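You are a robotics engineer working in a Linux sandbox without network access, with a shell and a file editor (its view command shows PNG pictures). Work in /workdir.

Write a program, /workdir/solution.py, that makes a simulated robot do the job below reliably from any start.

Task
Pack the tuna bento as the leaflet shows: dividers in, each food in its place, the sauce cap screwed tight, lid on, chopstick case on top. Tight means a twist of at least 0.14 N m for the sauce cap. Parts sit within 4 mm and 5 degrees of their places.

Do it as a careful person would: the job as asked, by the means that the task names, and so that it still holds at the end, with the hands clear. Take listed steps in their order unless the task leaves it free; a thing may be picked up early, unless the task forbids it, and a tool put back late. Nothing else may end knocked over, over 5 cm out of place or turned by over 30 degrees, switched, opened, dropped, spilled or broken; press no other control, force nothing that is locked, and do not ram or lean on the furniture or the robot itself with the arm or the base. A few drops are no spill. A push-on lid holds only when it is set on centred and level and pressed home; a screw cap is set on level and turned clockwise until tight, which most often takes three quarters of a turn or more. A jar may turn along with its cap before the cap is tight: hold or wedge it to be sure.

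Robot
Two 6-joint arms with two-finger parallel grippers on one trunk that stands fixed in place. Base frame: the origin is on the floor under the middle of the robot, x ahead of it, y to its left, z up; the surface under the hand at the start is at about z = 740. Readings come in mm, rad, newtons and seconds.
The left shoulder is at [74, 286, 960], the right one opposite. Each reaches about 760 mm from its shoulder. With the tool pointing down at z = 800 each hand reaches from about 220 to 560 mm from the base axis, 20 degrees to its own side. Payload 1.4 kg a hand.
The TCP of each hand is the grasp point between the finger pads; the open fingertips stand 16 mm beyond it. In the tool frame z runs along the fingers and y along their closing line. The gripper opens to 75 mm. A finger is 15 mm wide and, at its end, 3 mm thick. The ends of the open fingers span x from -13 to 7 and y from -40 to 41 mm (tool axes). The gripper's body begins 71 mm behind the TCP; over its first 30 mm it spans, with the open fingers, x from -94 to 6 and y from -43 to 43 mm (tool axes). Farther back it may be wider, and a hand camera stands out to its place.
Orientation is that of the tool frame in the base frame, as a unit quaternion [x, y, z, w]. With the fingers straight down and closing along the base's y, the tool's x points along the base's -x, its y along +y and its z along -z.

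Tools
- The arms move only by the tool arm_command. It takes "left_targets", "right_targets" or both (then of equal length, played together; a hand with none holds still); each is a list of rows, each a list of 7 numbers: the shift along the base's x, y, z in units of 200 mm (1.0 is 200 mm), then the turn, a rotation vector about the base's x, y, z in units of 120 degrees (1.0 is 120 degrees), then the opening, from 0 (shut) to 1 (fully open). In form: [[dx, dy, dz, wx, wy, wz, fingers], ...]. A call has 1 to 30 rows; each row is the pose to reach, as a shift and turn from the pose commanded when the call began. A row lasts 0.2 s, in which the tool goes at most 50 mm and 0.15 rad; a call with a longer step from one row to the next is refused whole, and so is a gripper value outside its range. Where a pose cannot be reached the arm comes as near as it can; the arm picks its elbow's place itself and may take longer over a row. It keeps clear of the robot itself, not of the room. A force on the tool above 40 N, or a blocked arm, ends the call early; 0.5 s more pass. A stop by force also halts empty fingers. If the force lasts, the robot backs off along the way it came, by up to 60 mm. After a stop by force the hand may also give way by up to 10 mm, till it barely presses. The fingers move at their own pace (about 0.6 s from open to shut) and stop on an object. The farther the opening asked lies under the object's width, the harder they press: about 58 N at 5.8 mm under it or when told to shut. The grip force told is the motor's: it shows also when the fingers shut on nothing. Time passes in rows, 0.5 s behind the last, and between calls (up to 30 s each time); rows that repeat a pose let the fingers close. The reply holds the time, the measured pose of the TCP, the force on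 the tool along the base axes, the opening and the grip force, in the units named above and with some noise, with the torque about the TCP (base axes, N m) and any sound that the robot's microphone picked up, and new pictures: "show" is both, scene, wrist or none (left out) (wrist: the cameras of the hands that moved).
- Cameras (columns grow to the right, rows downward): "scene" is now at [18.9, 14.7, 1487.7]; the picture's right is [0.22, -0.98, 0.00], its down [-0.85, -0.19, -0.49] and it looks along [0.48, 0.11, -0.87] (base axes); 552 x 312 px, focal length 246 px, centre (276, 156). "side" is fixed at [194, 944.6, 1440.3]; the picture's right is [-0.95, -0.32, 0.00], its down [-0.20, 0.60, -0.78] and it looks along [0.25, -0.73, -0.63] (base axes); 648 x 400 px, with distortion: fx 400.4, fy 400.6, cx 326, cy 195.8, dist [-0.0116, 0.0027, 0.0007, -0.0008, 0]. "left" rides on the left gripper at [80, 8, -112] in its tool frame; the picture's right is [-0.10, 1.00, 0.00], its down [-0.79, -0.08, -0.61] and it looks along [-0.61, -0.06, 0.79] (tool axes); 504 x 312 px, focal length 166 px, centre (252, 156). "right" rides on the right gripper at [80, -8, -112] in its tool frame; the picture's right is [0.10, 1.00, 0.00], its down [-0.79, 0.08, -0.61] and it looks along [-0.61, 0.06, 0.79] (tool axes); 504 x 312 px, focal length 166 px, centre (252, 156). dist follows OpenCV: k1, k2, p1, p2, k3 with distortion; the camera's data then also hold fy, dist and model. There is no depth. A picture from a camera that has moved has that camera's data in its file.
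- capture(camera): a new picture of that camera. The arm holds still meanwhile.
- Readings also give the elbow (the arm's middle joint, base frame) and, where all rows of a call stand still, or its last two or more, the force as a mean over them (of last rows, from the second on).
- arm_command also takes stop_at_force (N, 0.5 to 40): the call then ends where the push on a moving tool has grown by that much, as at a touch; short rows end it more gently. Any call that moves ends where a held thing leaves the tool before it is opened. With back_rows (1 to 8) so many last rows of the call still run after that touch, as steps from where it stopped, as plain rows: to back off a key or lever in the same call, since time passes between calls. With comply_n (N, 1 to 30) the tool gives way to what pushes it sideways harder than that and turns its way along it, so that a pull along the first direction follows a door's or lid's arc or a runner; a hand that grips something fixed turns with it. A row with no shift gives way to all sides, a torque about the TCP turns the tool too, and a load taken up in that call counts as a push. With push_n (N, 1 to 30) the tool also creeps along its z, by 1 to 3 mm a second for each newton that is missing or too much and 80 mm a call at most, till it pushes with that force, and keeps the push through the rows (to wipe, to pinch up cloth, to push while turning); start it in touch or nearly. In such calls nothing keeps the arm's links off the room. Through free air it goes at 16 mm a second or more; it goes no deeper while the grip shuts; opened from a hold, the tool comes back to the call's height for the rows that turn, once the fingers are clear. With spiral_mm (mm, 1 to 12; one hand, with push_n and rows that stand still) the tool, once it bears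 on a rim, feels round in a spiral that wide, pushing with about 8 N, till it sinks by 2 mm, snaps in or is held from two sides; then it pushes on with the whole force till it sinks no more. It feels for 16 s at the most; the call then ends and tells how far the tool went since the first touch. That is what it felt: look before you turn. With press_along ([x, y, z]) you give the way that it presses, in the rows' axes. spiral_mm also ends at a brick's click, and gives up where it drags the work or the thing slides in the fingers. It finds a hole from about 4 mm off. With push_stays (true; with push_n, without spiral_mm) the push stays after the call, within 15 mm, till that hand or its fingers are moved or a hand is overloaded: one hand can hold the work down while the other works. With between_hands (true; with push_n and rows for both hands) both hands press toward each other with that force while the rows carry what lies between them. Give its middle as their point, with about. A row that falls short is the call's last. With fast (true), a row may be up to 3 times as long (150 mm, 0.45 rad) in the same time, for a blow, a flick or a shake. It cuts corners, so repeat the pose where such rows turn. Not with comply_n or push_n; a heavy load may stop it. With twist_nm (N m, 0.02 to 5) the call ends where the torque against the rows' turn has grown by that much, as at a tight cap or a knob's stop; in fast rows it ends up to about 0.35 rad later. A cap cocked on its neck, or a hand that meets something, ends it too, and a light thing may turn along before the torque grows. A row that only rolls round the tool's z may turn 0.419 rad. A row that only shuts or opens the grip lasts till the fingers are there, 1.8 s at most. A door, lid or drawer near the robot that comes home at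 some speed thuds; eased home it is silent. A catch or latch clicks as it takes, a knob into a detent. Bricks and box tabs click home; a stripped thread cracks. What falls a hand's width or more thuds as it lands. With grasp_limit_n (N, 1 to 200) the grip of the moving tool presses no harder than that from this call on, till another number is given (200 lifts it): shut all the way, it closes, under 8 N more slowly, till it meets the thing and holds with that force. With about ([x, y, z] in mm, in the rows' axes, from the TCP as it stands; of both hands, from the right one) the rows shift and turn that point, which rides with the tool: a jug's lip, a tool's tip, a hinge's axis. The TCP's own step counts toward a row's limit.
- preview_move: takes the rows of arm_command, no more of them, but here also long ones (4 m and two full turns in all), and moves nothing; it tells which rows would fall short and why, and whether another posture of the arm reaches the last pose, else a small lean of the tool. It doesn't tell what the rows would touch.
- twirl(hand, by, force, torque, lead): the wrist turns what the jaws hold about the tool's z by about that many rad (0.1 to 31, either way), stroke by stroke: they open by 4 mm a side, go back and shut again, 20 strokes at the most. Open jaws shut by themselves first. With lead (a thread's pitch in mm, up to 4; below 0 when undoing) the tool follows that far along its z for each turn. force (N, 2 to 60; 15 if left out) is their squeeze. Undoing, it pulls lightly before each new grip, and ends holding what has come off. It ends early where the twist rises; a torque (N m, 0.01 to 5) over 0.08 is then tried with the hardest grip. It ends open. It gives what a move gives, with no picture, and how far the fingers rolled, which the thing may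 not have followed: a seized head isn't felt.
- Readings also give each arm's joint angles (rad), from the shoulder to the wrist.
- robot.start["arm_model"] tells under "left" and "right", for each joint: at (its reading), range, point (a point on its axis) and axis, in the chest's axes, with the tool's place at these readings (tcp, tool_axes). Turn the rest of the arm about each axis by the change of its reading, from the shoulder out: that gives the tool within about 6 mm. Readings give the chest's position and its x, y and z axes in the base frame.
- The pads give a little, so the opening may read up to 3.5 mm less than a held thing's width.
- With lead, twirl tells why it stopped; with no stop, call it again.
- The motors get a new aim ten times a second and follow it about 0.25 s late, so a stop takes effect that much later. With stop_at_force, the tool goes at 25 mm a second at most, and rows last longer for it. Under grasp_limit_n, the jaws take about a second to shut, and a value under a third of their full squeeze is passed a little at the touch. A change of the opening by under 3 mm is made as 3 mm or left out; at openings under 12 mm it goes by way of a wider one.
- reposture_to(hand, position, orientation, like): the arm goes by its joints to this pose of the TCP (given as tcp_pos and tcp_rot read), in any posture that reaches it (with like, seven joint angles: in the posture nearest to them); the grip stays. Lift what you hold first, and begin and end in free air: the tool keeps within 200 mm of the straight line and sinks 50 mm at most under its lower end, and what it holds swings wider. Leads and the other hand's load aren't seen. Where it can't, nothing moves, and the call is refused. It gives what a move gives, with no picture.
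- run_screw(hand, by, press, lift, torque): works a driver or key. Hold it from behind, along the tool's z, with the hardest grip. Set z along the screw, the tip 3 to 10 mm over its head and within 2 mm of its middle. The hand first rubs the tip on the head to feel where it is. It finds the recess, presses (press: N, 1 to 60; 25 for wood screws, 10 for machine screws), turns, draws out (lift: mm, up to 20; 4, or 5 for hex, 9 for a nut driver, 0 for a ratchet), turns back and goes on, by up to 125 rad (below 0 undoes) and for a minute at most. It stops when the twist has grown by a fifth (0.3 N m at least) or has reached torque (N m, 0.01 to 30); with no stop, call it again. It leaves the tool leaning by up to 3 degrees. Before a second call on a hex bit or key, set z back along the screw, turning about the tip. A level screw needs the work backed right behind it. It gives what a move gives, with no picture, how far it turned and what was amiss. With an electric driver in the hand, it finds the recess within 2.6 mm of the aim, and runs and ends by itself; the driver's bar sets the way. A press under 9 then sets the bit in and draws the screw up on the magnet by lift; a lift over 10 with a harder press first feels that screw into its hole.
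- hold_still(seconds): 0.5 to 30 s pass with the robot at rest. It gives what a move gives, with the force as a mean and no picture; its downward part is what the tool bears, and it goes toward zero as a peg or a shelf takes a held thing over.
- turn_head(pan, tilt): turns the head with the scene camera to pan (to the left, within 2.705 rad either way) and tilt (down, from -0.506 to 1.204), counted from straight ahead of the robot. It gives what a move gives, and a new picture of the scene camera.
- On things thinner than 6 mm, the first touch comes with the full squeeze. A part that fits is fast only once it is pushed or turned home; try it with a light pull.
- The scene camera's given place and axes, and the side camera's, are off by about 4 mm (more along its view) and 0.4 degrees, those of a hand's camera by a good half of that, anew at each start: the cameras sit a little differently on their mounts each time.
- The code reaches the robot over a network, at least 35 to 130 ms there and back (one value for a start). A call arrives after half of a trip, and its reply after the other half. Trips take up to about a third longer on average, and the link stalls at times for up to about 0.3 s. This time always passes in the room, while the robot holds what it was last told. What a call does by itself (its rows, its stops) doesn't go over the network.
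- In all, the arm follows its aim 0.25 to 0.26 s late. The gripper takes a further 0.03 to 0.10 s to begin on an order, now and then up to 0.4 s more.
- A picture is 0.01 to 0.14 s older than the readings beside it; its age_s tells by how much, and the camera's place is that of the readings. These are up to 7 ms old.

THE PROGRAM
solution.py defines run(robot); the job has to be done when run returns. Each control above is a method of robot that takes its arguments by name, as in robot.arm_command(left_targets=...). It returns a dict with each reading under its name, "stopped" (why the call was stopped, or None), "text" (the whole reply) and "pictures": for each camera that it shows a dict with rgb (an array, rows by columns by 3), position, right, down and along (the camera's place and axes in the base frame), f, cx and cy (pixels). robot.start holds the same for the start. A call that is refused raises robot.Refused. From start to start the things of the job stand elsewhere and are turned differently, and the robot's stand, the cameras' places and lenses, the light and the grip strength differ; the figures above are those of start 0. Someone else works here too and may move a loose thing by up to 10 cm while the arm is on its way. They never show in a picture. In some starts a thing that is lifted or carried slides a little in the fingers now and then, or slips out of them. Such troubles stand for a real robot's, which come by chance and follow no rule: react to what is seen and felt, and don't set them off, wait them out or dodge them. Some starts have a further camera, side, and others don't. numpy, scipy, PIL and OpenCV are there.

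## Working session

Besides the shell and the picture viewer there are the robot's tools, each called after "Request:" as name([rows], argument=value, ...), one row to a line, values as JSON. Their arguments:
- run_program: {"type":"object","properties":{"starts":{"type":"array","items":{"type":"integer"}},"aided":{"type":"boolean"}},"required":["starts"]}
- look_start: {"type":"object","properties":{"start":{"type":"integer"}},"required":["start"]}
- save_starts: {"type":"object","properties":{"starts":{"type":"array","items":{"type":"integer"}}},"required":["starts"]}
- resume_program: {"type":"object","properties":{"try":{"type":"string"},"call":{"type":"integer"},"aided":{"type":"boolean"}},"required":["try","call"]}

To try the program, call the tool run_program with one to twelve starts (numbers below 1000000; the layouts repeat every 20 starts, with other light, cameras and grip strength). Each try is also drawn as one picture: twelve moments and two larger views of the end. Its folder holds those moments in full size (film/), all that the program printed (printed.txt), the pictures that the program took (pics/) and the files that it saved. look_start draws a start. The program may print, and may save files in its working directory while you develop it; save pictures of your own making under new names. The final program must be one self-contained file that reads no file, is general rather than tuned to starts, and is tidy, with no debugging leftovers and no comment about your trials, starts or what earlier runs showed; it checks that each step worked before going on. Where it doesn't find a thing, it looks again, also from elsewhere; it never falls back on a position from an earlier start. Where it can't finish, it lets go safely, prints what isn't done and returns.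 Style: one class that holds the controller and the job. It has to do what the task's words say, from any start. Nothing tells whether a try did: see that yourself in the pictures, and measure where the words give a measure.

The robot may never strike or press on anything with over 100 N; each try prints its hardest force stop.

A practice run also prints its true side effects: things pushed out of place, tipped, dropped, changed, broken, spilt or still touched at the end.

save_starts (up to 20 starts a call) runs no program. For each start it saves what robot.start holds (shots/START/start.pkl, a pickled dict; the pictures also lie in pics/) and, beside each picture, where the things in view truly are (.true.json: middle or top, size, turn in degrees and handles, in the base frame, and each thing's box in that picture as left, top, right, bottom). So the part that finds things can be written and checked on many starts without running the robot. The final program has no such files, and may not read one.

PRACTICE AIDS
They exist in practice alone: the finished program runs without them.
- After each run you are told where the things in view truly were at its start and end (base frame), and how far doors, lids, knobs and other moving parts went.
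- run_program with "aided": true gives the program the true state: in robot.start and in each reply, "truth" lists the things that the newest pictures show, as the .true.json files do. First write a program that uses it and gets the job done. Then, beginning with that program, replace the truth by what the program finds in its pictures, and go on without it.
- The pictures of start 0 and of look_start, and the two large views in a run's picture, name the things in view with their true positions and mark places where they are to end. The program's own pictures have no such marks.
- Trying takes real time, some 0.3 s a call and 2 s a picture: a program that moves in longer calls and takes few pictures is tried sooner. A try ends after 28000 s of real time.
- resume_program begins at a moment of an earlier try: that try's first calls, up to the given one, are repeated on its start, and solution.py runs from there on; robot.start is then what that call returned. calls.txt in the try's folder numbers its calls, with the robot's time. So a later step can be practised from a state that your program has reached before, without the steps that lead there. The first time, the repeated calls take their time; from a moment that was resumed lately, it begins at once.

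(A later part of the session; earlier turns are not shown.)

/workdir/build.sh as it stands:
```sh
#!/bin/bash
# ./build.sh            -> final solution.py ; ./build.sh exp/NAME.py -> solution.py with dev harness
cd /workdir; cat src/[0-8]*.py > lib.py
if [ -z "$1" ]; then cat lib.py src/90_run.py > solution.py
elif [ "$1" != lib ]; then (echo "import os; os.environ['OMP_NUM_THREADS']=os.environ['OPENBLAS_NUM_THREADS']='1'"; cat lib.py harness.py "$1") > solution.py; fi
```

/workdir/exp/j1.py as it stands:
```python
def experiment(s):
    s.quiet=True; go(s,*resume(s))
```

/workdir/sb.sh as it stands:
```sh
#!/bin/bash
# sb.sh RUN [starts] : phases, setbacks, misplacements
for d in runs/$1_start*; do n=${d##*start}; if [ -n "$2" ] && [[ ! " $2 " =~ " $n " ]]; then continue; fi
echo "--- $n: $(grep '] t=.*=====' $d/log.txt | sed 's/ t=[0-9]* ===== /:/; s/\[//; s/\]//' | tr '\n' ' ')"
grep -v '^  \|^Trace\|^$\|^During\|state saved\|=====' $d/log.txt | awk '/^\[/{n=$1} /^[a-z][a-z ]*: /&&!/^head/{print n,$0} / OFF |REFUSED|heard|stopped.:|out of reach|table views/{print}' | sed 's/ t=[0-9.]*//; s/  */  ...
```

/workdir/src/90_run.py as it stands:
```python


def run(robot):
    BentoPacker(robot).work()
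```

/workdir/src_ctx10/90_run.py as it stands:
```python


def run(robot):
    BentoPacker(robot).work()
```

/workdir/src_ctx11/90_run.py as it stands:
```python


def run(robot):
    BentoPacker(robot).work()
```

```bash
cd /workdir && cat src/35_hands.py
```

```text
    def set_room(self, rack):
        """The board, the table, the leaflet and the wall, by the pose of the long divider's place in the rack."""
        rack = shift(*rack[:2, 3], BOARD_Z + 17) @ turn(2, yaw_of(rack))
        self.board = rack @ shift(57.6, 0, -22)
        self.floors = [(self.board, BOARD_HALF, 0), (shift(0, 0, TABLE_Z - 50), np.array([2e3, 2e3, 50]), 0)]
        self.fixtures = [(rack @ shift(x, y, -12), np.array([8.0, 7, 5]), 0)
                         for x, span in ((0, 70), (-38, 49), (-76, 49)) for y in (-span, span)]
        self.leaflet = (rack @ shift(278, 0, -27) @ turn(1, 28 * DEG) @ shift(10, 0, 165), np.array([10.0, 235, 140]), 0)
        self.fixtures += [self.leaflet, (rack @ shift(0, -800, 0), np.array([900.0, 100, 900]), 0),
                          (shift(0, 0, 700), np.array([165.0, 480, 195]), 0)]
        self.fixtures += [(shift(x, y, 900), np.array([radius, radius, height]), radius)
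                          for x, y, radius, height in ((60, 300, 75.0, 140), (60, -300, 75.0, 140), (0, 0, 60.0, 700))]

    # ------------------------------------------------------------ choosing grips and spots

    def crowding(self, tools, widths, thing):
        """How hard it is for the open hand to get to these poses round the thing, and the best openings for it."""
        slack, balls = np.array([[1.5], [4], [7], [10]]), hand_points(0)
        openings = np.minimum(widths + 2 * slack + np.zeros(len(tools)), 75)
        ways = backed(tools, np.array([0, 8, 20, 36])[:, None, None])
        gaps = (distances(carry(ways, opened(balls, openings)), self.solids([thing])) - balls[:, 3]).min(0)
        costs = 0.3 * (5 - gaps.min(-1)).clip(0) + 0.4 * (2.5 - gaps.min(-1)).clip(0) + 0.12 * (15 - gaps[..., -len(BODY_POINTS):].min(-1)).clip(0)
        costs = np.where(np.minimum.accumulate(gaps.min(-1)) > 0.5, costs + 0.08 * (10 - slack), np.inf)[1:]
        return costs.min(0), openings[1 + costs.argmin(0), np.arange(len(tools))]

    def rough_draws(self, hand, thing, anchors, figures):
        """Seeks grips that come at the thing askew, for where it lies at the end of the arm's reach."""
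        low = np.array([-0.7, -0.42, -0.55, -1, 0] if thing.shape.small else [-0.7, 0, -0.26, 0, 0])
        high = np.array([1.25, 0.42, 0.55, 1, 1] if thing.shape.small else [0.9, 0, 0.26, 0, 0])
        rows, draws = self.rng.integers(len(anchors), size=4000), self.rng.uniform(low, high, (4000, 5))
        pose, balls, solids = self.where(thing), hand_points(0, 30), self.solids([thing])
        for step in (0.12, 0.06, 0.03, 0.015, 0.01):
            poses, _, costs = grip_poses(anchors[rows], figures[rows], draws)
            tools = pose @ poses
            q = self.rough_joints(hand, tools)
            short = norm((forward(hand, inverse(hand, tools)) - tools)[:, :3, 3], axis=1)
            short += 25 * np.maximum(0.2 - joint_margin(q), 0.75 - q[:, 2]).clip(0)
            points = carry(tools, opened(balls, figures[rows, 0] + 14))
            costs = costs + 0.5 * short + 0.5 * (4 - (distances(points, solids) - balls[:, 3]).min(1)).clip(0)
            best = np.argsort(costs)[:100]
            rows, draws = np.tile(rows[best], 15), np.tile(draws[best], (15, 1))
            draws[100:] = (draws[100:] + step * (high - low) * self.rng.standard_normal((1400, 5))).clip(low, high)
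        return rows[:300], draws[:300]

    def grips(self, hand, thing, rough):
        """The grips that this hand can take on the thing, about in the order of their cost."""
        if thing.holder in SIDE:
            if thing.holder == hand:
                yield SimpleNamespace(held=inv(thing.pose), width=self.arms[hand].width, least=0, cost=0)
            return
        pose = self.where(thing)
        anchors, figures = handles(thing.kind, pose)
        rows, pitch = grid(np.arange(len(anchors)), PITCHES)
        draws = np.c_[pitch, np.zeros((len(rows), 4))]
        if rough:
            rows, draws = map(np.concatenate, zip((rows, draws), self.rough_draws(hand, thing, anchors, figures)))
        poses, held, least = grip_poses(anchors[rows], figures[rows], draws)
        least += self.awkwardness(hand, pose @ poses) + 2.5 * thing.ambiguous * (figures[rows, 0] > 40)
        least[np.isinf(self.awkwardness(hand, backed(pose @ poses, HOVER)))] = np.inf
        for failed in thing.shunned:
            least += 1.5 * (norm(untwist(inv(failed) @ pose @ poses) / [20, 20, 20, 0.5, 0.5, 0.5], axis=1) < 1)
        order = np.argsort(least)[:np.isfinite(least).sum()]
        for first in range(0, len(order), 50):
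            some = order[first:first + 50]
            costs, openings = self.crowding(pose @ poses[some], figures[rows[some], 0] + 14 * abs(draws[some, 1]), thing)
            for k, cost, opening in zip(some, costs, openings):
                if np.isfinite(cost):
                    yield SimpleNamespace(pose=poses[k], held=held[k], width=figures[rows[k], 0], opening=opening,
                                          least=least[k], cost=least[k] + cost)

    def plan(self, hand, thing, goals, rough=False, bound=np.inf):
        """The cheapest way to take the thing and set it down at one of the poses that goals(grip) offers."""
        best, worst = None, 50 if thing.holder == hand and not thing.shape.small else np.inf
        for grip in islice(self.grips(hand, thing, rough), 600):
            if grip.least >= bound:
                break
            poses, costs = goals(grip)
            tools = poses @ grip.held
            costs = costs + grip.cost + self.awkwardness(hand, tools)
            some = np.argsort(costs)[:min(8, (costs < bound).sum())]
            if len(some):
                costs = (costs[some] + self.crowding(tools[some], grip.width, thing)[0].clip(0, worst)
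                         + 0.3 * self.awkwardness(hand, shift(z=HOVER) @ tools[some]))
                if costs.min() < bound:
                    bound = costs.min()
                    best = SimpleNamespace(hand=hand, grip=grip, goal=poses[some[costs.argmin()]], cost=bound)
        return best

    def seats(self, thing):
        """The goals that put the thing in its place in the box."""
        poses = self.where(self.box) @ thing.place @ turn(2, np.arange(0, 2 * np.pi, thing.shape.period or np.pi / 12))
        free, rate = (0.3, 8) if thing.shape.period else (0.15, 20 if thing is self.cap else 8)
        return lambda grip: (poses, rate * max(tilt_of(grip.held @ FLIP) - free, 0))

    def stands(self, thing, up):
        """The goals that stand a small thing on the board for the left hand, with this axis of it upward."""
        spots = carry(self.board, np.c_[tuple(grid(np.arange(-138, 139, 12), np.arange(-410, 411, 12), [5]))])
        room = distances(spots + [0, 0, 6], self.solids([thing], floor=False))
        costs = (norm(spots[:, :2] - [60, 300], axis=1) - 400).clip(0) / 60 + (48 - room).clip(0) / 8
        costs += (55 - distances(spots, [(self.where(self.box), self.box.shape.half + 20, 0)])).clip(0) / 10
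        costs = np.where(room > 32, costs, np.inf)
        if thing.holder != 'left':
            costs += (norm(spots[:, :2] - [60, -300], axis=1) - 440).clip(0) / 80
        chosen = []
        while len(chosen) < 14 and np.isfinite(costs.min()):
            chosen.append(np.r_[spots[costs.argmin()], costs.min()])
            costs[norm(spots - chosen[-1][:3], axis=1) < 35] = np.inf
        x, y, z, costs = np.reshape(chosen, (-1, 4)).T[..., None]
        heading, incline, pitch = grid(np.arange(18) * np.pi / 9, [0, -0.3, 0.3][:3 if thing.ambiguous else 1], PITCHES)
        tools, corners = turn(2, heading) @ turn(0, incline) @ turn(1, pitch) @ FLIP, corner_points(thing.shape)

        def goals(grip):
            turns = tools @ inv(grip.held)
            turns[:, :3, 3] = 0
            lean = np.arccos((turns[:, 2, :3] @ up).clip(-1, 1))
            some = lean < np.where(incline, 0.15, 0.42)
            poses = shift(x, y, z - carry(turns[some], corners)[..., 2].min(1)) @ turns[some]
            return poses.reshape(-1, 4, 4), (costs + (6 * lean + abs(incline))[some]).ravel()

        return goals

    def flat_poses(self, thing, ys):
        """Poses in which a large thing lies level with the board, about the left arm."""
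        x, y, yaw = grid(np.arange(-175, 171, 15), ys, np.arange(12) * np.pi / 12)
        return self.board @ shift(x, y, 5 + thing.shape.half[2]) @ turn(2, yaw)

    def footprint(self, thing, poses):
        x, y, z = thing.shape.half
        return carry(poses, np.c_[tuple(grid(np.linspace(-x, x, 13), np.linspace(-y, y, int(y / 10) + 2), [7 - z]))])

    def sidings(self, thing, taken, gone=()):
        """Poses in which the lid or the case lies safely out of the way, and their costs.  taken holds further
        things with the poses that they are to have; those that are gone don't count where they are now."""
        poses = self.flat_poses(thing, np.arange(-150, 640, 15))
        far = norm(poses[:, :2, 3] - [60, 300], axis=1)
        corners = carry(poses, corner_points(thing.shape, 999))
        local, beyond = carry(inv(self.board), corners), self.beyond_board(corners).max(1)
        on_table = (local[..., 1].min(1) > BOARD_HALF[1] + 8) & (local[..., 1].max(1) < 730)
        on_board = (beyond < -4) | (self.beyond_board(poses[:, :3, 3]) < -45)
        costs = (far - 450).clip(0) / 60 + 0.7 * (on_board & (beyond > 0))
        poses[on_table, 2, 3] += TABLE_Z - BOARD_Z
        keep = (on_table & (local[..., 0].min(1) > -178) | on_board) & (far < 620)
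        solids = self.solids([thing, *gone], floor=False) + [(pose, other.shape.half, 0) for other, pose in taken]
        room = distances(self.footprint(thing, poses[keep]), solids).min(1)
        return poses[keep][room > 12], (costs[keep] + (30 - room).clip(0) / 12)[room > 12]

    def clearing(self, berth, things):
        """What it costs to get these things out of the way of a box at this pose, and where they would go."""
        cost, taken = 0, [(self.box, berth)]
        for k, thing in enumerate(things):
            poses, costs = self.sidings(thing, taken, things[:k])
            if not len(poses):
                return np.inf, taken
            cost, taken = cost + costs.min(), taken + [(thing, poses[costs.argmin()])]
        return cost, taken

    def box_costs(self, poses):
        """How hard it would be for the left hand to fill a box at these poses."""
        u, v, heading = np.array([(u, v, heading) for v in (-43, 43) for u, heading in (
            (-99, 0), (-63, np.pi), (63, 0), (99, np.pi))]).T
        tools = poses[:, None, None] @ shift(u, v) @ turn(2, heading) @ turn(1, np.array([[0], [0.2], [-0.2]])) @ FLIP
        costs = self.awkwardness('left', tools) + [[0], [0.5], [0.5]]
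        across = poses[:, None, None] @ shift([-40, 40], 0, 13) @ turn(2, np.array([[1], [-1]]) * np.pi / 2) @ FLIP
        costs = np.c_[costs.min(1), self.awkwardness('left', across).min(1)].clip(0, 8)
        return 2 * costs.mean(1) + costs.max(1)

    # ------------------------------------------------------------ taking and setting down

    def confirm(self, view, thing):
        """Observes the thing, allowing for a small shift if it isn't where it was."""
        if self.observe(view, thing):
            return True
        before, size = self.cov.copy(), thing.shape.half.max()
        if thing.holder in SIDE:
            self.cov[np.ix_(thing.rows, thing.rows)] += 25 * self.arms[thing.holder].sliding
        else:
            flat = thing.shape.small or self.beyond_board(carry(self.where(thing), corner_points(thing.shape, 60))).max() < 0
            self.loosen(thing, 5, *(0, 0) if flat else (2, 2 / size), 4 / size)
        if self.observe(view, thing):
            return True
        self.cov = before
        return False

    def obscure(self, thing, hand):
        """A red divider doesn't show against the box's red lining, and the fingers hide too much of a food that they hold."""
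        if thing.kind.endswith('divider'):
            return self.in_box(carry(self.where(thing), corner_points(thing.shape, 60))).any()
        return thing.holder == hand and thing.shape.small and thing.kind not in ('cap', 'closed pot')

    def look(self, hand, needed=(), others=()):
        """Takes a picture in which the needed things have to be seen; the others are observed if they show."""
        view = self.picture(hand)
        for thing in others:
            if self.obscure(thing, hand):
                continue
            if thing.holder == hand or self.shown(view, thing) > 0.4:
                self.confirm(view, thing)
        for thing in needed:
            if not self.confirm(view, thing):
                thing.doubtful = True
                raise RuntimeError(f'the {thing.kind} is not where it was')
        return view

    def look_round(self, view, point, without):
        """Checks on the small things near this point."""
        for thing in self.known(without):
            loose = thing.holder not in SIDE and (not thing.seated or thing is self.pot)
            if thing.shape.small and loose and norm(self.where(thing)[:2, 3] - point[:2]) < 85:
                if self.shown(view, thing) > 0.85 and not self.confirm(view, thing) and thing.holder is None:
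                    thing.doubtful = True

    def aim(self, hand, target, watch, tolerance=FINE, looks=3):
        """Brings the tool to target(), looking anew at the watched things after each move."""
        self.look(hand, others=watch)
        for _ in range(looks):
            if abs(self.miss(hand, target()) / tolerance).max() < 1.2:
                break
            self.settle(hand, target(), tolerance)
            self.look(hand, others=watch)

    def reach(self, hand, tool, opening=None):
        self.use(hand)
        if not self.travel(hand, self.joints_for(hand, tool), opening):
            raise RuntimeError(f'the {hand} hand finds no free way')

    def approach(self, hand, tool, speed=50):
        if not self.slide(hand, tool, speed):
            raise RuntimeError(f'the {hand} hand was stopped on its way')

    def withdraw(self, hand, distance=HOVER):
        if not self.slide(hand, backed(self.tool(hand), distance)):
            self.slide(hand, backed(self.tool(hand), distance / 2) @ shift(z=-distance / 2))

    def fingers(self, hand, opening, **options):
        arm = self.arms[hand]
        if arm.command is None:
            self.regain_command(hand)
        self.play(hand, [arm.command] * 3, opening, **options)
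        return arm.width

    def grasp(self, hand, thing, grip):
        """Closes on the thing; its pose is from now on kept in the tool's frame."""
        arm, askew = self.arms[hand], abs(untwist(inv(grip.pose) @ grip.held)[3:])
        width = self.fingers(hand, 0, grasp_limit_n=SQUEEZE.get(thing.kind, SOFT_SQUEEZE))
        give = 5 if thing.kind in SQUEEZE else 9
        if not max(grip.width - give, 0.8) < width < grip.width + 3.5 + 25 * askew.sum():
            self.fingers(hand, grip.opening)
            thing.doubtful = True
            raise RuntimeError(f'the fingers did not close on the {thing.kind} as they should')
        slip = untwist(inv(self.tool(hand)) @ self.where(thing) @ grip.pose) * [1, 0, 1, 0, 1, 0]
        pose = twist(slip) @ inv(grip.held)
        lever = np.eye(6)
        lever[:3, 3:] = np.cross(pose[:3, 3], np.eye(3))
        lever = np.kron(np.eye(2), pose[:3, :3].T) @ lever
        size = max(thing.shape.half.max(), 25)
        wobble = np.array([0.5 / size + 0.005, 1.2 / size, 0.3 / size]) + 0.7 * askew
        cov, arm.sliding = (lever @ np.diag(np.square(spreads)) @ lever.T
                            for spreads in ([0.8, 0.4, 0.9, *wobble], [0.4, 0.1, 1.0, 0.002, 0.9 / size, 0.002]))
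        for each in (cov, arm.sliding) * (not thing.shape.period):
            each[5], each[:, 5] = 0, 0
        self.assume(thing, self.tool(hand) @ pose, cov, hand)
        arm.hold = max(0.55 * grip.width if grip.width > 10 else 0, 0.7)
        if thing.kind == 'rice ball' and askew.sum() >= 0.1:
            thing.ambiguous = True
        if thing.ambiguous and grip.width < 40:
            self.gauge(thing, grip, askew.sum() < 0.1)
        thing.tumbled, thing.seated, thing.shunned = False, False, []

    def gauge(self, thing, grip, straight_on):
        """A thing that looks the same on its side is then narrower between the pads.  One that is held by its
        corners is wider; it is taken to be rolled a little, so that it gets set down off that edge."""
        arm, roll = self.arms[thing.holder], np.eye(4)
        width = arm.width + 0.25 * arm.squeeze
        if width > 2 * thing.shape.half[0] + 2:
            roll = turn(1, 0.3)
        elif straight_on:
            thing.ambiguous = False
            roll = turn(1, np.pi / 2 * ((width < NARROW[thing.kind]) != (grip.width < NARROW[thing.kind])))
        axes, cov = np.kron(np.eye(2), roll[:3, :3]), self.cov[np.ix_(thing.rows, thing.rows)]
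        self.assume(thing, self.where(thing) @ roll, axes.T @ cov @ axes, thing.holder)
        arm.sliding = axes.T @ arm.sliding @ axes

    def find_end(self, hand, divider):
        """Looks straight down on a divider's end, which tells where it is along its length."""
        eye = (inv(self.where(divider)) @ self.tool(hand) @ CAMERA_MOUNT[hand])[0, 3]
        way = self.where(divider)[:3, 0] * (np.sign(eye) * (divider.shape.half[0] + 8) - eye)
        self.slide(hand, shift(*way) @ self.tool(hand))
        view = self.look(hand, [divider])
        off = lengthwise(view, divider.shape, inv(self.camera(view)) @ self.where(divider))
        if abs(off) > 2:
            divider.pose = divider.pose @ shift(off)
            self.cov[divider.rows[0], divider.rows[0]] += 6

    def take(self, thing, way):
        """Comes down on the thing and closes the fingers on it."""
        hand, grip = way.hand, way.grip
        at = lambda up: backed(self.where(thing) @ grip.pose, up)
        by_box = thing is not self.box and distances(at(0)[:3, 3], [(self.where(self.box), self.box.shape.half, 0)]) < 59
        watch = [self.box] * bool(by_box) + [thing]
        self.reach(hand, at(HOVER), grip.opening)
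        fresh, self.examined = self.examined is thing, None
        view = self.look(hand, [thing] * (not fresh), watch if fresh else watch[:-1])
        self.look_round(view, self.where(thing)[:3, 3], [thing])
        if thing in self.dividers:
            self.find_end(hand, thing)
        if np.isinf(self.crowding(at(0)[None], grip.width, thing)[0] + self.awkwardness(hand, at(0))):
            raise RuntimeError(f'the {thing.kind} has to be taken another way')
        thing.shunned.append(at(0))
        top = carry(self.where(thing), corner_points(thing.shape))[:, 2].max()
        near = min(top + 7 - (at(0) @ [0, 0, 16, 1])[2], HOVER - 10)
        self.approach(hand, at(near))
        self.aim(hand, lambda: at(near), watch, FINE * max(1, (grip.opening - grip.width) / 9))
        self.approach(hand, at(0), 40)
        self.aim(hand, lambda: at(0), watch, FINE * 1.3, 1)
        if norm(self.miss(hand, at(0))[:3]) > 6:
            thing.doubtful = True
            raise RuntimeError(f'the fingers do not get round the {thing.kind}')
        thing.origin = self.where(thing)
        self.grasp(hand, thing, grip)

    def pick(self, thing, way):
        if thing.holder != way.hand:
            self.take(thing, way)
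            self.withdraw(way.hand, HOVER + 25 * (thing is self.box))
            self.arms[way.hand].lifted = self.tool(way.hand)
            if not self.obscure(thing, way.hand):
                self.look_at_load(way.hand)

    def look_at_load(self, hand, needed=()):
        """Things may slide in the fingers on the way: sees anew how the held one lies."""
        thing = self.held(hand)
        self.cov[np.ix_(thing.rows, thing.rows)] += self.arms[hand].sliding
        return self.look(hand, needed, [thing])

    def over(self, hand, goal, holder, up):
        """The tool's pose that holds its load this far over a goal, given in the holder's frame."""
        return self.frame(holder) @ shift(z=up) @ goal @ inv(self.held(hand).pose)

    def release(self, hand, goal, holder, sideways):
        """Lets go of the load, which is taken to come to rest level at about the goal, and draws back."""
        thing, arm = self.held(hand), self.arms[hand]
        cost, opening = self.crowding(self.tool(hand)[None] @ shift(z=-2), arm.width, thing)
        goal, size = self.frame(holder) @ goal, thing.shape.half.max()
        level, height = levelled(thing.shape, goal)
        pose = shift(*self.where(thing)[:2, 3], carry(goal, corner_points(thing.shape))[:, 2].min() + height)
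        pose = pose @ turn(2, yaw_of(self.where(thing) @ inv(goal))) @ shift(*-level[:3, 3]) @ level
        self.assume(thing, pose, self.spread(thing, pose, sideways, 0.5, min(0.6 / size, 0.01), sideways / size), holder)
        if holder == 'box':
            self.loosen(self.box, 0.5, 0, 0, 0.004)
        self.fingers(hand, opening[0] if np.isfinite(cost[0]) else arm.width + 7)
        self.withdraw(hand)

    def set_down(self, hand, goal):
        """Sets the load down on the board or the table."""
        thing = self.held(hand)
        self.reach(hand, self.over(hand, goal, None, HOVER + 25 * (thing is self.box)))
        self.take_bearings(self.look_at_load(hand))
        if thing is self.box:
            goal = shift(*0.7 * (goal - self.where(thing))[:2, 3]) @ goal
        self.approach(hand, self.over(hand, goal, None, 8))
        if thing is not self.box:
            self.settle(hand, self.over(hand, goal, None, 8), FINE * [3, 3, 1.3, 3, 3, 3])
        self.approach(hand, self.over(hand, goal, None, -3 * (thing is self.box)), 25)
        self.leave(hand, goal)

    def leave(self, hand, goal):
        """Lets go of the load on the board or the table, and sees that it stays there."""
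        thing = self.held(hand)
        self.release(hand, goal, None, 4)
        if not thing.shape.small:
            pose = self.where(thing)
            self.assume(thing, *self.resting(thing, pose, thing.shape.half[2])[0])
        thing.doubtful = thing.tumbled = not self.confirm(self.picture(hand), thing)
```

```bash
cd /workdir && ./build.sh exp/j1.py && python -c "import solution" && df -h /workdir | tail -1 && du -sh runs
```

```text
/dev/vda        252G  5.7G   76G   7% /
3.8G	runs
```

Request:
run_program(starts=[1,2,3,6,7,8,9,10], aided=true)

```text
start 1: the program ran to its end; ended at 1389 s after 859 calls; force stops 0; side effects: bento cap is still touched; picture: runs/033_start1/film.png
truly, at the start (base frame, mm): bento box middle [482.0, 255.0, 777.0], turned 80.0 degrees; long divider middle [343.0, 170.0, 767.0], turned -90.0 degrees; bento lid middle [364.0, 567.0, 761.0], turned -178.0 degrees; short divider middle [305.0, 170.0, 767.0], turned -90.0 degrees; short divider middle [267.0, 170.0, 767.0], turned -90.0 degrees; rice ball middle [608.0, -26.0, 754.0], turned 62.0 degrees; omelette slice middle [510.0, -155.0, 761.0], turned -90.0 degrees; cucumber roll middle [329.0, -116.0, 762.0], turned -41.0 degrees; rice ball middle [589.0, -168.0, 754.0], turned 172.0 degrees; omelette slice middle [396.0, -182.0, 761.0], turned -70.0 degrees; cucumber roll middle [460.0, -284.0, 757.0], turned 36.0 degrees; seared tuna slice middle [306.0, -287.0, 753.0], turned 54.0 degrees; seared tuna slice middle [430.0, -115.0, 758.0], turned -90.0 degrees; seared tuna slice middle [456.0, -175.0, 758.0], turned -3.0 degrees; bean cup middle [322.0, -199.0, 763.0], turned -81.0 degrees; ginger cup middle [280.0, -23.0, 763.0], turned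 -59.0 degrees
truly, at the end (base frame, mm): bento box middle [460.0, 291.0, 777.0], turned 90.0 degrees; long divider middle [460.0, 291.0, 777.0], turned -90.0 degrees; bento lid middle [364.0, 567.0, 761.0], turned -178.0 degrees; short divider middle [460.0, 331.0, 777.0], turned -1.0 degrees; short divider middle [461.0, 252.0, 777.0], turned 0.0 degrees; rice ball middle [418.0, 193.0, 774.0], turned -90.0 degrees; omelette slice middle [415.0, 388.0, 771.0], turned -90.0 degrees; cucumber roll middle [504.0, 195.0, 772.0], turned -162.0 degrees; rice ball middle [418.0, 229.0, 774.0], turned 90.0 degrees; omelette slice middle [417.0, 355.0, 771.0], turned -90.0 degrees; cucumber roll middle [504.0, 230.0, 772.0], turned 34.0 degrees; seared tuna slice middle [417.0, 314.0, 768.0], turned -90.0 degrees; seared tuna slice middle [417.0, 266.0, 768.0], turned -90.0 degrees; seared tuna slice middle [418.0, 291.0, 768.0], turned -90.0 degrees; bean cup middle [504.0, 272.0, 773.0], turned -79.0 degrees; ginger cup middle [504.0, 308.0, 773.0], turned -73.0 degrees
[859] t=1389 done pot KeyError: 'too many setbacks' real 1379 cpu 66

start 2: the program ran to its end; ended at 1910 s after 1116 calls; force stops 0; side effects: none; picture: runs/033_start2/film.png
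truly, at the start (base frame, mm): bento box middle [511.0, 63.0, 775.0], turned 166.0 degrees; long divider middle [343.0, 20.0, 767.0], turned -90.0 degrees; bento lid middle [440.0, 440.0, 761.0], turned 128.0 degrees; short divider middle [305.0, 20.0, 767.0], turned -90.0 degrees; short divider middle [267.0, 20.0, 767.0], turned -90.0 degrees; rice ball middle [586.0, -246.0, 754.0], turned -179.0 degrees; omelette slice middle [506.0, -267.0, 761.0], turned -69.0 degrees; cucumber roll middle [288.0, -438.0, 756.0], turned 46.0 degrees; rice ball middle [502.0, -103.0, 764.0], turned -106.0 degrees; omelette slice middle [540.0, -323.0, 761.0], turned -22.0 degrees; cucumber roll middle [419.0, -438.0, 756.0], turned -163.0 degrees; seared tuna slice middle [252.0, -195.0, 758.0], turned 42.0 degrees; seared tuna slice middle [388.0, -266.0, 758.0], turned 99.0 degrees; seared tuna slice middle [415.0, -386.0, 758.0], turned 88.0 degrees; bean cup middle [275.0, -375.0, 763.0], turned -39.0 degrees; ginger cup middle [352.0, -336.0, 763.0], turned -116.0 degrees
truly, at the end (base frame, mm): bento box middle [459.0, 304.0, 777.0], turned -90.0 degrees; long divider middle [459.0, 304.0, 777.0], turned 90.0 degrees; bento lid middle [459.0, 303.0, 810.0], turned -90.0 degrees; short divider middle [459.0, 264.0, 777.0], turned 0.0 degrees; short divider middle [458.0, 344.0, 777.0], turned 0.0 degrees; rice ball middle [500.0, 365.0, 774.0], turned 91.0 degrees; omelette slice middle [502.0, 242.0, 771.0], turned -90.0 degrees; cucumber roll middle [414.0, 401.0, 772.0], turned -28.0 degrees; rice ball middle [501.0, 402.0, 774.0], turned 90.0 degrees; omelette slice middle [503.0, 206.0, 771.0], turned 91.0 degrees; cucumber roll middle [415.0, 365.0, 772.0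], turned 135.0 degrees; seared tuna slice middle [501.0, 329.0, 768.0], turned -90.0 degrees; seared tuna slice middle [502.0, 279.0, 768.0], turned 90.0 degrees; seared tuna slice middle [502.0, 304.0, 768.0], turned 90.0 degrees; bean cup middle [418.0, 322.0, 773.0], turned 39.0 degrees; ginger cup middle [416.0, 285.0, 773.0], turned 155.0 degrees
[1116] t=1909 done case  real 1811 cpu 108

start 3: the program ran to its end; ended at 2236 s after 1363 calls; force stops 0; side effects: none; picture: runs/033_start3/film.png
truly, at the start (base frame, mm): bento box middle [562.0, 217.0, 777.0], turned -90.0 degrees; long divider middle [435.0, 218.0, 767.0], turned -90.0 degrees; bento lid middle [524.0, 598.0, 761.0], turned 168.0 degrees; short divider middle [397.0, 218.0, 767.0], turned -90.0 degrees; short divider middle [359.0, 218.0, 767.0], turned -90.0 degrees; rice ball middle [689.0, -12.0, 755.0], turned -10.0 degrees; omelette slice middle [615.0, -102.0, 761.0], turned -64.0 degrees; cucumber roll middle [338.0, -105.0, 762.0], turned -167.0 degrees; rice ball middle [636.0, -213.0, 764.0], turned 129.0 degrees; omelette slice middle [560.0, -200.0, 761.0], turned 59.0 degrees; cucumber roll middle [447.0, -34.0, 762.0], turned 105.0 degrees; seared tuna slice middle [399.0, -112.0, 758.0], turned -176.0 degrees; seared tuna slice middle [519.0, -68.0, 758.0], turned -90.0 degrees; seared tuna slice middle [504.0, -127.0, 758.0], turned 145.0 degrees; bean cup middle [360.0, 77.0, 763.0], turned -26.0 degrees; ginger cup middle [390.0, -193.0, 763.0], turned 129.0 degrees
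truly, at the end (base frame, mm): bento box middle [480.0, 494.0, 777.0], turned -61.0 degrees; long divider middle [480.0, 494.0, 777.0], turned -61.0 degrees; bento lid middle [481.0, 493.0, 810.0], turned -61.0 degrees; short divider middle [460.0, 529.0, 777.0], turned 31.0 degrees; short divider middle [500.0, 459.0, 777.0], turned 29.0 degrees; rice ball middle [471.0, 600.0, 774.0], turned -61.0 degrees; omelette slice middle [550.0, 461.0, 771.0], turned 119.0 degrees; cucumber roll middle [414.0, 529.0, 772.0], turned -152.0 degrees; rice ball middle [488.0, 569.0, 774.0], turned -61.0 degrees; omelette slice middle [567.0, 430.0, 771.0], turned 119.0 degrees; cucumber roll middle [394.0, 558.0, 771.0], turned -170.0 degrees; seared tuna slice middle [505.0, 536.0, 768.0], turned -60.0 degrees; seared tuna slice middle [531.0, 494.0, 768.0], turned -60.0 degrees; seared tuna slice middle [518.0, 515.0, 768.0], turned -61.0 degrees; bean cup middle [434.0, 489.0, 773.0], turned 5.0 degrees; ginger cup middle [451.0, 458.0, 773.0], turned 131.0 degrees
[1363] t=2236 done case  real 2077 cpu 143

start 6: the program ran to its end; ended at 790 s after 431 calls; force stops 0; side effects: bento box is still touched; picture: runs/033_start6/film.png
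truly, at the start (base frame, mm): bento box middle [565.0, 139.0, 777.0], turned -91.0 degrees; long divider middle [438.0, 140.0, 767.0], turned -91.0 degrees; bento lid middle [603.0, 518.0, 761.0], turned 32.0 degrees; short divider middle [400.0, 140.0, 767.0], turned -91.0 degrees; short divider middle [362.0, 141.0, 767.0], turned -91.0 degrees; rice ball middle [677.0, -285.0, 760.0], turned -68.0 degrees; omelette slice middle [496.0, -279.0, 761.0], turned -54.0 degrees; cucumber roll middle [488.0, -116.0, 762.0], turned -118.0 degrees; rice ball middle [694.0, 53.0, 754.0], turned 68.0 degrees; omelette slice middle [603.0, -273.0, 761.0], turned 148.0 degrees; cucumber roll middle [309.0, -259.0, 755.0], turned 85.0 degrees; seared tuna slice middle [501.0, -53.0, 758.0], turned -125.0 degrees; seared tuna slice middle [614.0, -195.0, 758.0], turned 66.0 degrees; seared tuna slice middle [546.0, -171.0, 758.0], turned -4.0 degrees; bean cup middle [358.0, -192.0, 763.0], turned -67.0 degrees; ginger cup middle [400.0, -262.0, 763.0], turned -169.0 degrees
truly, at the end (base frame, mm): bento box middle [467.0, 422.0, 777.0], turned -76.0 degrees; long divider middle [467.0, 423.0, 777.0], turned -75.0 degrees; bento lid middle [409.0, 721.0, 751.0], turned 88.0 degrees; short divider middle [458.0, 462.0, 777.0], turned 14.0 degrees; short divider middle [478.0, 383.0, 777.0], turned 14.0 degrees; rice ball middle [678.0, -285.0, 760.0], turned -69.0 degrees; omelette slice middle [497.0, -279.0, 761.0], turned -54.0 degrees; cucumber roll middle [488.0, -116.0, 762.0], turned -118.0 degrees; rice ball middle [694.0, 53.0, 754.0], turned 68.0 degrees; omelette slice middle [603.0, -273.0, 761.0], turned 148.0 degrees; cucumber roll middle [309.0, -259.0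, 755.0], turned 85.0 degrees; seared tuna slice middle [362.0, -32.0, 761.0], turned 131.0 degrees; seared tuna slice middle [614.0, -195.0, 758.0], turned 66.0 degrees; seared tuna slice middle [546.0, -171.0, 758.0], turned -4.0 degrees; bean cup middle [358.0, -192.0, 763.0], turned -67.0 degrees; ginger cup middle [400.0, -262.0, 763.0], turned -169.0 degrees
[431] t=790 done fan KeyError: 'too many setbacks' real 801 cpu 113

start 7: the program ran to its end; ended at 1672 s after 1041 calls; force stops 0; side effects: bento cap is still touched; picture: runs/033_start7/film.png
truly, at the start (base frame, mm): bento box middle [541.0, 205.0, 777.0], turned 71.0 degrees; long divider middle [386.0, 221.0, 767.0], turned -89.0 degrees; bento lid middle [442.0, 655.0, 761.0], turned -97.0 degrees; short divider middle [348.0, 221.0, 767.0], turned -89.0 degrees; short divider middle [310.0, 220.0, 767.0], turned -89.0 degrees; rice ball middle [538.0, -6.0, 764.0], turned 19.0 degrees; omelette slice middle [490.0, -179.0, 761.0], turned -167.0 degrees; cucumber roll middle [328.0, -101.0, 762.0], turned 112.0 degrees; rice ball middle [644.0, 12.0, 755.0], turned -162.0 degrees; omelette slice middle [440.0, -184.0, 761.0], turned 24.0 degrees; cucumber roll middle [294.0, -26.0, 762.0], turned 102.0 degrees; seared tuna slice middle [401.0, -62.0, 758.0], turned -88.0 degrees; seared tuna slice middle [469.0, -58.0, 758.0], turned -69.0 degrees; seared tuna slice middle [478.0, -122.0, 758.0], turned -89.0 degrees; bean cup middle [596.0, -231.0, 758.0], turned -122.0 degrees; ginger cup middle [373.0, -214.0, 763.0], turned 157.0 degrees
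truly, at the end (base frame, mm): bento box middle [500.0, 269.0, 777.0], turned 91.0 degrees; long divider middle [499.0, 268.0, 777.0], turned -89.0 degrees; bento lid middle [442.0, 655.0, 761.0], turned -97.0 degrees; short divider middle [498.0, 309.0, 777.0], turned -9.0 degrees; short divider middle [500.0, 228.0, 777.0], turned -2.0 degrees; rice ball middle [459.0, 169.0, 774.0], turned 92.0 degrees; omelette slice middle [455.0, 368.0, 771.0], turned -89.0 degrees; cucumber roll middle [545.0, 208.0, 772.0], turned -43.0 degrees; rice ball middle [459.0, 206.0, 774.0], turned 92.0 degrees; omelette slice middle [457.0, 336.0, 771.0], turned 87.0 degrees; cucumber roll middle [545.0, 174.0, 772.0], turned 144.0 degrees; seared tuna slice middle [460.0, 244.0, 768.0], turned -90.0 degrees; seared tuna slice middle [458.0, 292.0, 768.0], turned 91.0 degrees; seared tuna slice middle [458.0, 268.0, 768.0], turned 91.0 degrees; bean cup middle [541.0, 246.0, 773.0], turned -20.0 degrees; ginger cup middle [540.0, 280.0, 773.0], turned 137.0 degrees
[1041] t=1672 done pot KeyError: 'too many setbacks' real 1612 cpu 81

start 8: the program ran to its end; ended at 2229 s after 1264 calls; force stops 0; side effects: none; picture: runs/033_start8/film.png
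truly, at the start (base frame, mm): bento box middle [614.0, 114.0, 775.0], turned -171.0 degrees; long divider middle [443.0, 120.0, 767.0], turned -90.0 degrees; bento lid middle [503.0, 538.0, 761.0], turned 150.0 degrees; short divider middle [405.0, 120.0, 767.0], turned -90.0 degrees; short divider middle [367.0, 120.0, 767.0], turned -90.0 degrees; rice ball middle [701.0, -94.0, 754.0], turned 81.0 degrees; omelette slice middle [610.0, -205.0, 761.0], turned -90.0 degrees; cucumber roll middle [356.0, -77.0, 762.0], turned -100.0 degrees; rice ball middle [704.0, -297.0, 754.0], turned 11.0 degrees; omelette slice middle [579.0, -286.0, 761.0], turned 30.0 degrees; cucumber roll middle [380.0, -11.0, 762.0], turned -110.0 degrees; seared tuna slice middle [444.0, -332.0, 754.0], turned 123.0 degrees; seared tuna slice middle [550.0, -157.0, 758.0], turned 51.0 degrees; seared tuna slice middle [526.0, -294.0, 758.0], turned 21.0 degrees; bean cup middle [532.0, -59.0, 763.0], turned -96.0 degrees; ginger cup middle [321.0, 9.0, 757.0], turned -8.0 degrees
truly, at the end (base frame, mm): bento box middle [475.0, 402.0, 777.0], turned -76.0 degrees; long divider middle [476.0, 402.0, 777.0], turned -76.0 degrees; bento lid middle [413.0, 697.0, 751.0], turned -90.0 degrees; short divider middle [466.0, 441.0, 777.0], turned 14.0 degrees; short divider middle [485.0, 363.0, 777.0], turned 13.0 degrees; rice ball middle [493.0, 510.0, 774.0], turned -75.0 degrees; omelette slice middle [533.0, 354.0, 771.0], turned -76.0 degrees; cucumber roll middle [420.0, 452.0, 772.0], turned -75.0 degrees; rice ball middle [501.0, 476.0, 774.0], turned -75.0 degrees; omelette slice middle [542.0, 320.0, 771.0], turned -77.0 degrees; cucumber roll middle [410.0, 486.0, 772.0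], turned -90.0 degrees; seared tuna slice middle [523.0, 391.0, 768.0], turned 105.0 degrees; seared tuna slice middle [511.0, 437.0, 768.0], turned 105.0 degrees; seared tuna slice middle [517.0, 416.0, 768.0], turned 105.0 degrees; bean cup middle [430.0, 411.0, 773.0], turned -35.0 degrees; ginger cup middle [438.0, 374.0, 773.0], turned 180.0 degrees
[1264] t=2229 done pot KeyError: 'too many setbacks' real 1870 cpu 172

start 9: the program ran to its end; ended at 1787 s after 1101 calls; force stops 0; side effects: bento cap is still touched; picture: runs/033_start9/film.png
truly, at the start (base frame, mm): bento box middle [594.0, 48.0, 777.0], turned 93.0 degrees; long divider middle [443.0, 20.0, 767.0], turned -90.0 degrees; bento lid middle [535.0, 408.0, 761.0], turned 70.0 degrees; short divider middle [405.0, 20.0, 767.0], turned -90.0 degrees; short divider middle [367.0, 20.0, 767.0], turned -90.0 degrees; rice ball middle [703.0, -304.0, 754.0], turned 133.0 degrees; omelette slice middle [610.0, -305.0, 761.0], turned -90.0 degrees; cucumber roll middle [367.0, -351.0, 762.0], turned -24.0 degrees; rice ball middle [558.0, -446.0, 755.0], turned -78.0 degrees; omelette slice middle [610.0, -365.0, 761.0], turned -90.0 degrees; cucumber roll middle [363.0, -148.0, 762.0], turned -31.0 degrees; seared tuna slice middle [439.0, -235.0, 758.0], turned 55.0 degrees; seared tuna slice middle [595.0, -262.0, 758.0], turned -70.0 degrees; seared tuna slice middle [531.0, -348.0, 758.0], turned -28.0 degrees; bean cup middle [657.0, -435.0, 758.0], turned 76.0 degrees; ginger cup middle [364.0, -214.0, 763.0], turned 103.0 degrees
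truly, at the end (base frame, mm): bento box middle [481.0, 304.0, 777.0], turned 90.0 degrees; long divider middle [481.0, 304.0, 777.0], turned -90.0 degrees; bento lid middle [416.0, 602.0, 751.0], turned 90.0 degrees; short divider middle [481.0, 344.0, 777.0], turned 0.0 degrees; short divider middle [481.0, 264.0, 777.0], turned 1.0 degrees; rice ball middle [438.0, 242.0, 774.0], turned -90.0 degrees; omelette slice middle [438.0, 366.0, 771.0], turned 91.0 degrees; cucumber roll middle [525.0, 244.0, 772.0], turned -45.0 degrees; rice ball middle [439.0, 206.0, 774.0], turned 90.0 degrees; omelette slice middle [438.0, 401.0, 771.0], turned -90.0 degrees; cucumber roll middle [524.0, 207.0, 772.0], turned -3.0 degrees; seared tuna slice middle [438.0, 279.0, 768.0], turned -90.0 degrees; seared tuna slice middle [439.0, 328.0, 768.0], turned -90.0 degrees; seared tuna slice middle [438.0, 302.0, 768.0], turned 90.0 degrees; bean cup middle [524.0, 286.0, 773.0], turned 5.0 degrees; ginger cup middle [524.0, 322.0, 773.0], turned 14.0 degrees
[1101] t=1787 done pot KeyError: 'too many setbacks' real 1663 cpu 89

start 10: the program ran to its end; ended at 1965 s after 1180 calls; force stops 0; side effects: none; picture: runs/033_start10/film.png
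truly, at the start (base frame, mm): bento box middle [625.0, 52.0, 777.0], turned -91.0 degrees; long divider middle [498.0, 53.0, 767.0], turned -91.0 degrees; bento lid middle [534.0, 442.0, 761.0], turned 82.0 degrees; short divider middle [460.0, 53.0, 767.0], turned -91.0 degrees; short divider middle [422.0, 54.0, 767.0], turned -91.0 degrees; rice ball middle [643.0, -121.0, 764.0], turned 156.0 degrees; omelette slice middle [560.0, -352.0, 761.0], turned 30.0 degrees; cucumber roll middle [383.0, -68.0, 758.0], turned -99.0 degrees; rice ball middle [738.0, -346.0, 754.0], turned 3.0 degrees; omelette slice middle [625.0, -345.0, 761.0], turned 129.0 degrees; cucumber roll middle [480.0, -173.0, 762.0], turned -135.0 degrees; seared tuna slice middle [579.0, -129.0, 758.0], turned -114.0 degrees; seared tuna slice middle [553.0, -285.0, 758.0], turned 39.0 degrees; seared tuna slice middle [653.0, -281.0, 758.0], turned 8.0 degrees; bean cup middle [443.0, -258.0, 763.0], turned -95.0 degrees; ginger cup middle [392.0, -255.0, 763.0], turned 175.0 degrees
truly, at the end (base frame, mm): bento box middle [497.0, 352.0, 777.0], turned -90.0 degrees; long divider middle [498.0, 352.0, 777.0], turned 90.0 degrees; bento lid middle [496.0, 353.0, 810.0], turned 90.0 degrees; short divider middle [497.0, 392.0, 777.0], turned 0.0 degrees; short divider middle [497.0, 312.0, 777.0], turned 0.0 degrees; rice ball middle [542.0, 449.0, 774.0], turned -90.0 degrees; omelette slice middle [541.0, 289.0, 771.0], turned 90.0 degrees; cucumber roll middle [454.0, 450.0, 772.0], turned 180.0 degrees; rice ball middle [541.0, 414.0, 774.0], turned -90.0 degrees; omelette slice middle [539.0, 255.0, 771.0], turned -90.0 degrees; cucumber roll middle [455.0, 415.0, 772.0],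 turned 135.0 degrees; seared tuna slice middle [541.0, 376.0, 768.0], turned -90.0 degrees; seared tuna slice middle [540.0, 326.0, 768.0], turned 90.0 degrees; seared tuna slice middle [540.0, 352.0, 768.0], turned 90.0 degrees; bean cup middle [456.0, 372.0, 773.0], turned -65.0 degrees; ginger cup middle [454.0, 335.0, 773.0], turned -167.0 degrees
[1180] t=1965 done case  real 1819 cpu 107
```

```bash
cd /workdir && ./sb.sh 033
```

```text
--- 1: 0:survey 57:box 105:dividers 203:fan 205:tuna 346:omelette 437:rice 533:cups 579:rolls 660:pot 705:cap 
[35] table views
[713] cap: the cap does not sit down on the neck
[746] cap: the cap does not sit down on the neck
[768] cap: the cap does not sit down on the neck
[791] cap: the cap does not sit down on the neck
[812] cap: the cap does not sit down on the neck
[832] cap: the cap does not sit down on the neck
--- 10: 0:survey 57:box 131:dividers 231:fan 233:tuna 387:omelette 495:rice 680:cups 794:rolls 898:pot 931:cap 1087:check 1111:lid 1147:case 
[34] table views
[546] OFF rice ball [ 3.9 -0.5 0. ] yaw 0.1 tilt 0.0 true [ 4. -1. 0.] yaw 0 tilt 0
[548] OFF rice ball [ 3.4 -1.5 0. ] yaw -0.1 tilt 0.0 true [ 4. -1. 0.] yaw 0 tilt 0
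[577] OFF rice ball [ 2.8 0.7 -0. ] yaw -0.8 tilt 0.0 true [3. 1. 0.] yaw -1 tilt 0
[579] OFF rice ball [2.8 0.7 0. ] yaw 0.4 tilt 0.0 true [3. 1. 0.] yaw -1 tilt 0
[1066] arm_command {'stopped': 'stopped in row 27 (left hand): the torque grew by the amount asked; the commanded pose is now the measured one'}
[1067] REFUSED reposture_to it found no way there; nothing moved
[1068] arm_command {'stopped': 'stopped in row 4 (left hand): the torque grew by the amount asked; the commanded pose is now the measured one'}
[1069] REFUSED reposture_to it found no way there; nothing moved
--- 2: 0:survey 58:box 137:dividers 253:fan 255:tuna 412:omelette 512:rice 624:cups 743:rolls 847:pot 894:cap 1026:check 1050:lid 1081:case 
[36] table views
[134] arm_command {'left hand out of reach, approached as far as the arm can': "row 1 (row 1: the arm can't take that pose from this posture; short by
[288] tuna: the tuna is not where it was
[665] OFF ginger cup [-3.1 -0.5 0. ] yaw -0.0 tilt 0.0 true [-2. 1. 0.] yaw 0 tilt 0
[667] OFF ginger cup [-3.3 -0.6 0. ] yaw -0.0 tilt 0.0 true [-2. 1. 0.] yaw 0 tilt 0
[999] arm_command {'stopped': 'stopped in row 22 (left hand): the torque grew by the amount asked; the commanded pose is now the measured one'}
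[1000] REFUSED reposture_to it found no way there; nothing moved
[1001] arm_command {'stopped': 'stopped in row 4 (left hand): the torque grew by the amount asked; the commanded pose is now the measured one'}
[1002] REFUSED reposture_to it found no way there; nothing moved
--- 3: 0:survey 58:box 135:dividers 237:fan 239:tuna 410:omelette 638:rice 953:cups 1010:rolls 1066:pot 1086:cap 1218:check 1242:lid 1300:case 
[35] table views
[270] OFF tuna [ 3.7 -0.8 0. ] yaw -0.1 tilt 0.0 true [ 3. -1. 0.] yaw 0 tilt 0
[272] OFF tuna [ 3.9 -0.8 0. ] yaw -0.3 tilt 0.0 true [ 3. -1. 0.] yaw 0 tilt 0
[432] omelette: the fingers do not get round the omelette
[452] omelette: the fingers do not get round the omelette
[472] omelette: the fingers do not get round the omelette
[495] omelette: the fingers do not get round the omelette
[649] arm_command {'stopped': 'stopped in row 6 (right hand): the held thing left the tool; the commanded pose is now the measured one'}
[649] rice ball: the rice ball slipped out of the fingers
[866] OFF rice ball [4.4 0.2 0. ] yaw 0.1 tilt 0.0 true [ 4. -0. 0.] yaw -1 tilt 0
[868] OFF rice ball [ 4.5 0.6 -0. ] yaw -2.2 tilt 0.0 true [ 4. -0. 0.] yaw -1 tilt 0
[1198] arm_command {'stopped': 'stopped in row 4 (left hand): the torque grew by the amount asked; the commanded pose is now the measured one'}
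[1200] arm_command {'stopped': 'stopped in row 5 (left hand): the torque grew by the amount asked; the commanded pose is now the measured one'}
[1201] REFUSED reposture_to it found no way there; nothing moved
--- 6: 0:survey 59:box 156:dividers 270:fan 272:tuna 
[36] table views
[305] table views
[336] tuna: the tuna has to be taken another way
[339] tuna: no hand can take the tuna
[343] tuna: the fingers do not get round the tuna
[369] tuna: the fingers do not get round the tuna
[404] tuna: the fingers did not close on the tuna as they should
[416] tuna: the fingers do not get round the tuna
--- 7: 0:survey 58:box 131:dividers 244:fan 246:tuna 418:omelette 542:rice 710:cups 815:rolls 889:pot 911:cap 
[36] table views
[105] arm_command {'stopped': 'stopped in row 6 (left hand): the held thing left the tool; the commanded pose is now the measured one'}
[105] box: the box slipped out of the fingers
[274] OFF tuna [ 2.9 0.9 -0. ] yaw 0.2 tilt 0.0 true [3. 0. 0.] yaw 1 tilt 0
[276] OFF tuna [2.9 0.7 0. ] yaw 0.2 tilt 0.0 true [3. 0. 0.] yaw 1 tilt 0
[292] arm_command {'stopped': 'stopped in row 7 (left hand): the held thing left the tool; the commanded pose is now the measured one'}
[292] tuna: the tuna slipped out of the fingers
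[300] OFF tuna [ 2.9 0.2 -0. ] yaw 0.9 tilt 0.0 true [3. 0. 0.] yaw 1 tilt 0
[431] omelette: the fingers did not close on the omelette as they should
[587] OFF rice ball [ 2.9 -2.5 0. ] yaw 0.6 tilt 0.0 true [ 3. -2. 0.] yaw 1 tilt 0
[589] OFF rice ball [ 3. -2.8 0. ] yaw -1.3 tilt 0.0 true [ 3. -2. 0.] yaw 1 tilt 0
[922] cap: the cap does not sit down on the neck
[944] cap: the cap does not sit down on the neck
[968] cap: the cap does not sit down on the neck
[993] cap: the cap does not sit down on the neck
[1027] cap: the cap does not sit down on the neck
[1041] cap: the divided box is not where it was
--- 8: 0:survey 57:box 167:dividers 268:fan 270:tuna 477:omelette 582:rice 756:cups 896:rolls 957:pot 1042:cap 
[34] table views
[93] arm_command {'stopped': 'stopped in row 16 (left hand): the held thing left the tool; the commanded pose is now the measured one'}
[93] box: the lid slipped out of the fingers
[313] OFF tuna [3.2 0.3 0. ] yaw -0.3 tilt 0.0 true [2. 1. 0.] yaw 0 tilt 0
[315] OFF tuna [ 3.2 0.3 -0. ] yaw -0.2 tilt 0.0 true [2. 1. 0.] yaw 0 tilt 0
[394] OFF tuna [-2.9 0.2 -0. ] yaw 0.5 tilt 0.0 true [-3. 0. 0.] yaw 1 tilt 0
[396] OFF tuna [-2.9 0.1 0. ] yaw 0.4 tilt 0.0 true [-3. 0. 0.] yaw 1 tilt 0
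[662] OFF rice ball [4.6 0.3 0. ] yaw -1.1 tilt 0.0 true [3. 1. 0.] yaw 0 tilt 0
[664] OFF rice ball [4.9 0.6 0. ] yaw -0.6 tilt 0.0 true [3. 1. 0.] yaw 0 tilt 0
[771] arm_command {'stopped': 'stopped in row 13 (left hand): the held thing left the tool; the commanded pose is now the measured one'}
[771] ginger cup: the ginger cup slipped out of the fingers
[957] table views
[1051] cap: the cap slipped out of the fingers
[1089] cap: no hand can take the cap
[1093] cap: no hand can take the cap
[1107] table views
[1128] table views
[1156] cap: no hand can take the cap
[1167] table views
[1193] table views
[1220] cap: the cap is not to be found
[1221] table views
[1242] table views
[1242] cap: the cap is not to be found
--- 9: 0:survey 57:box 167:dividers 261:fan 263:tuna 424:omelette 527:rice 674:cups 769:rolls 861:pot 905:cap 
[34] table views
[943] cap: the cap does not sit down on the neck
[963] cap: the cap does not sit down on the neck
[994] cap: the cap does not sit down on the neck
[1025] cap: the cap does not sit down on the neck
[1052] cap: the cap does not sit down on the neck
[1081] cap: the cap does not sit down on the neck
```

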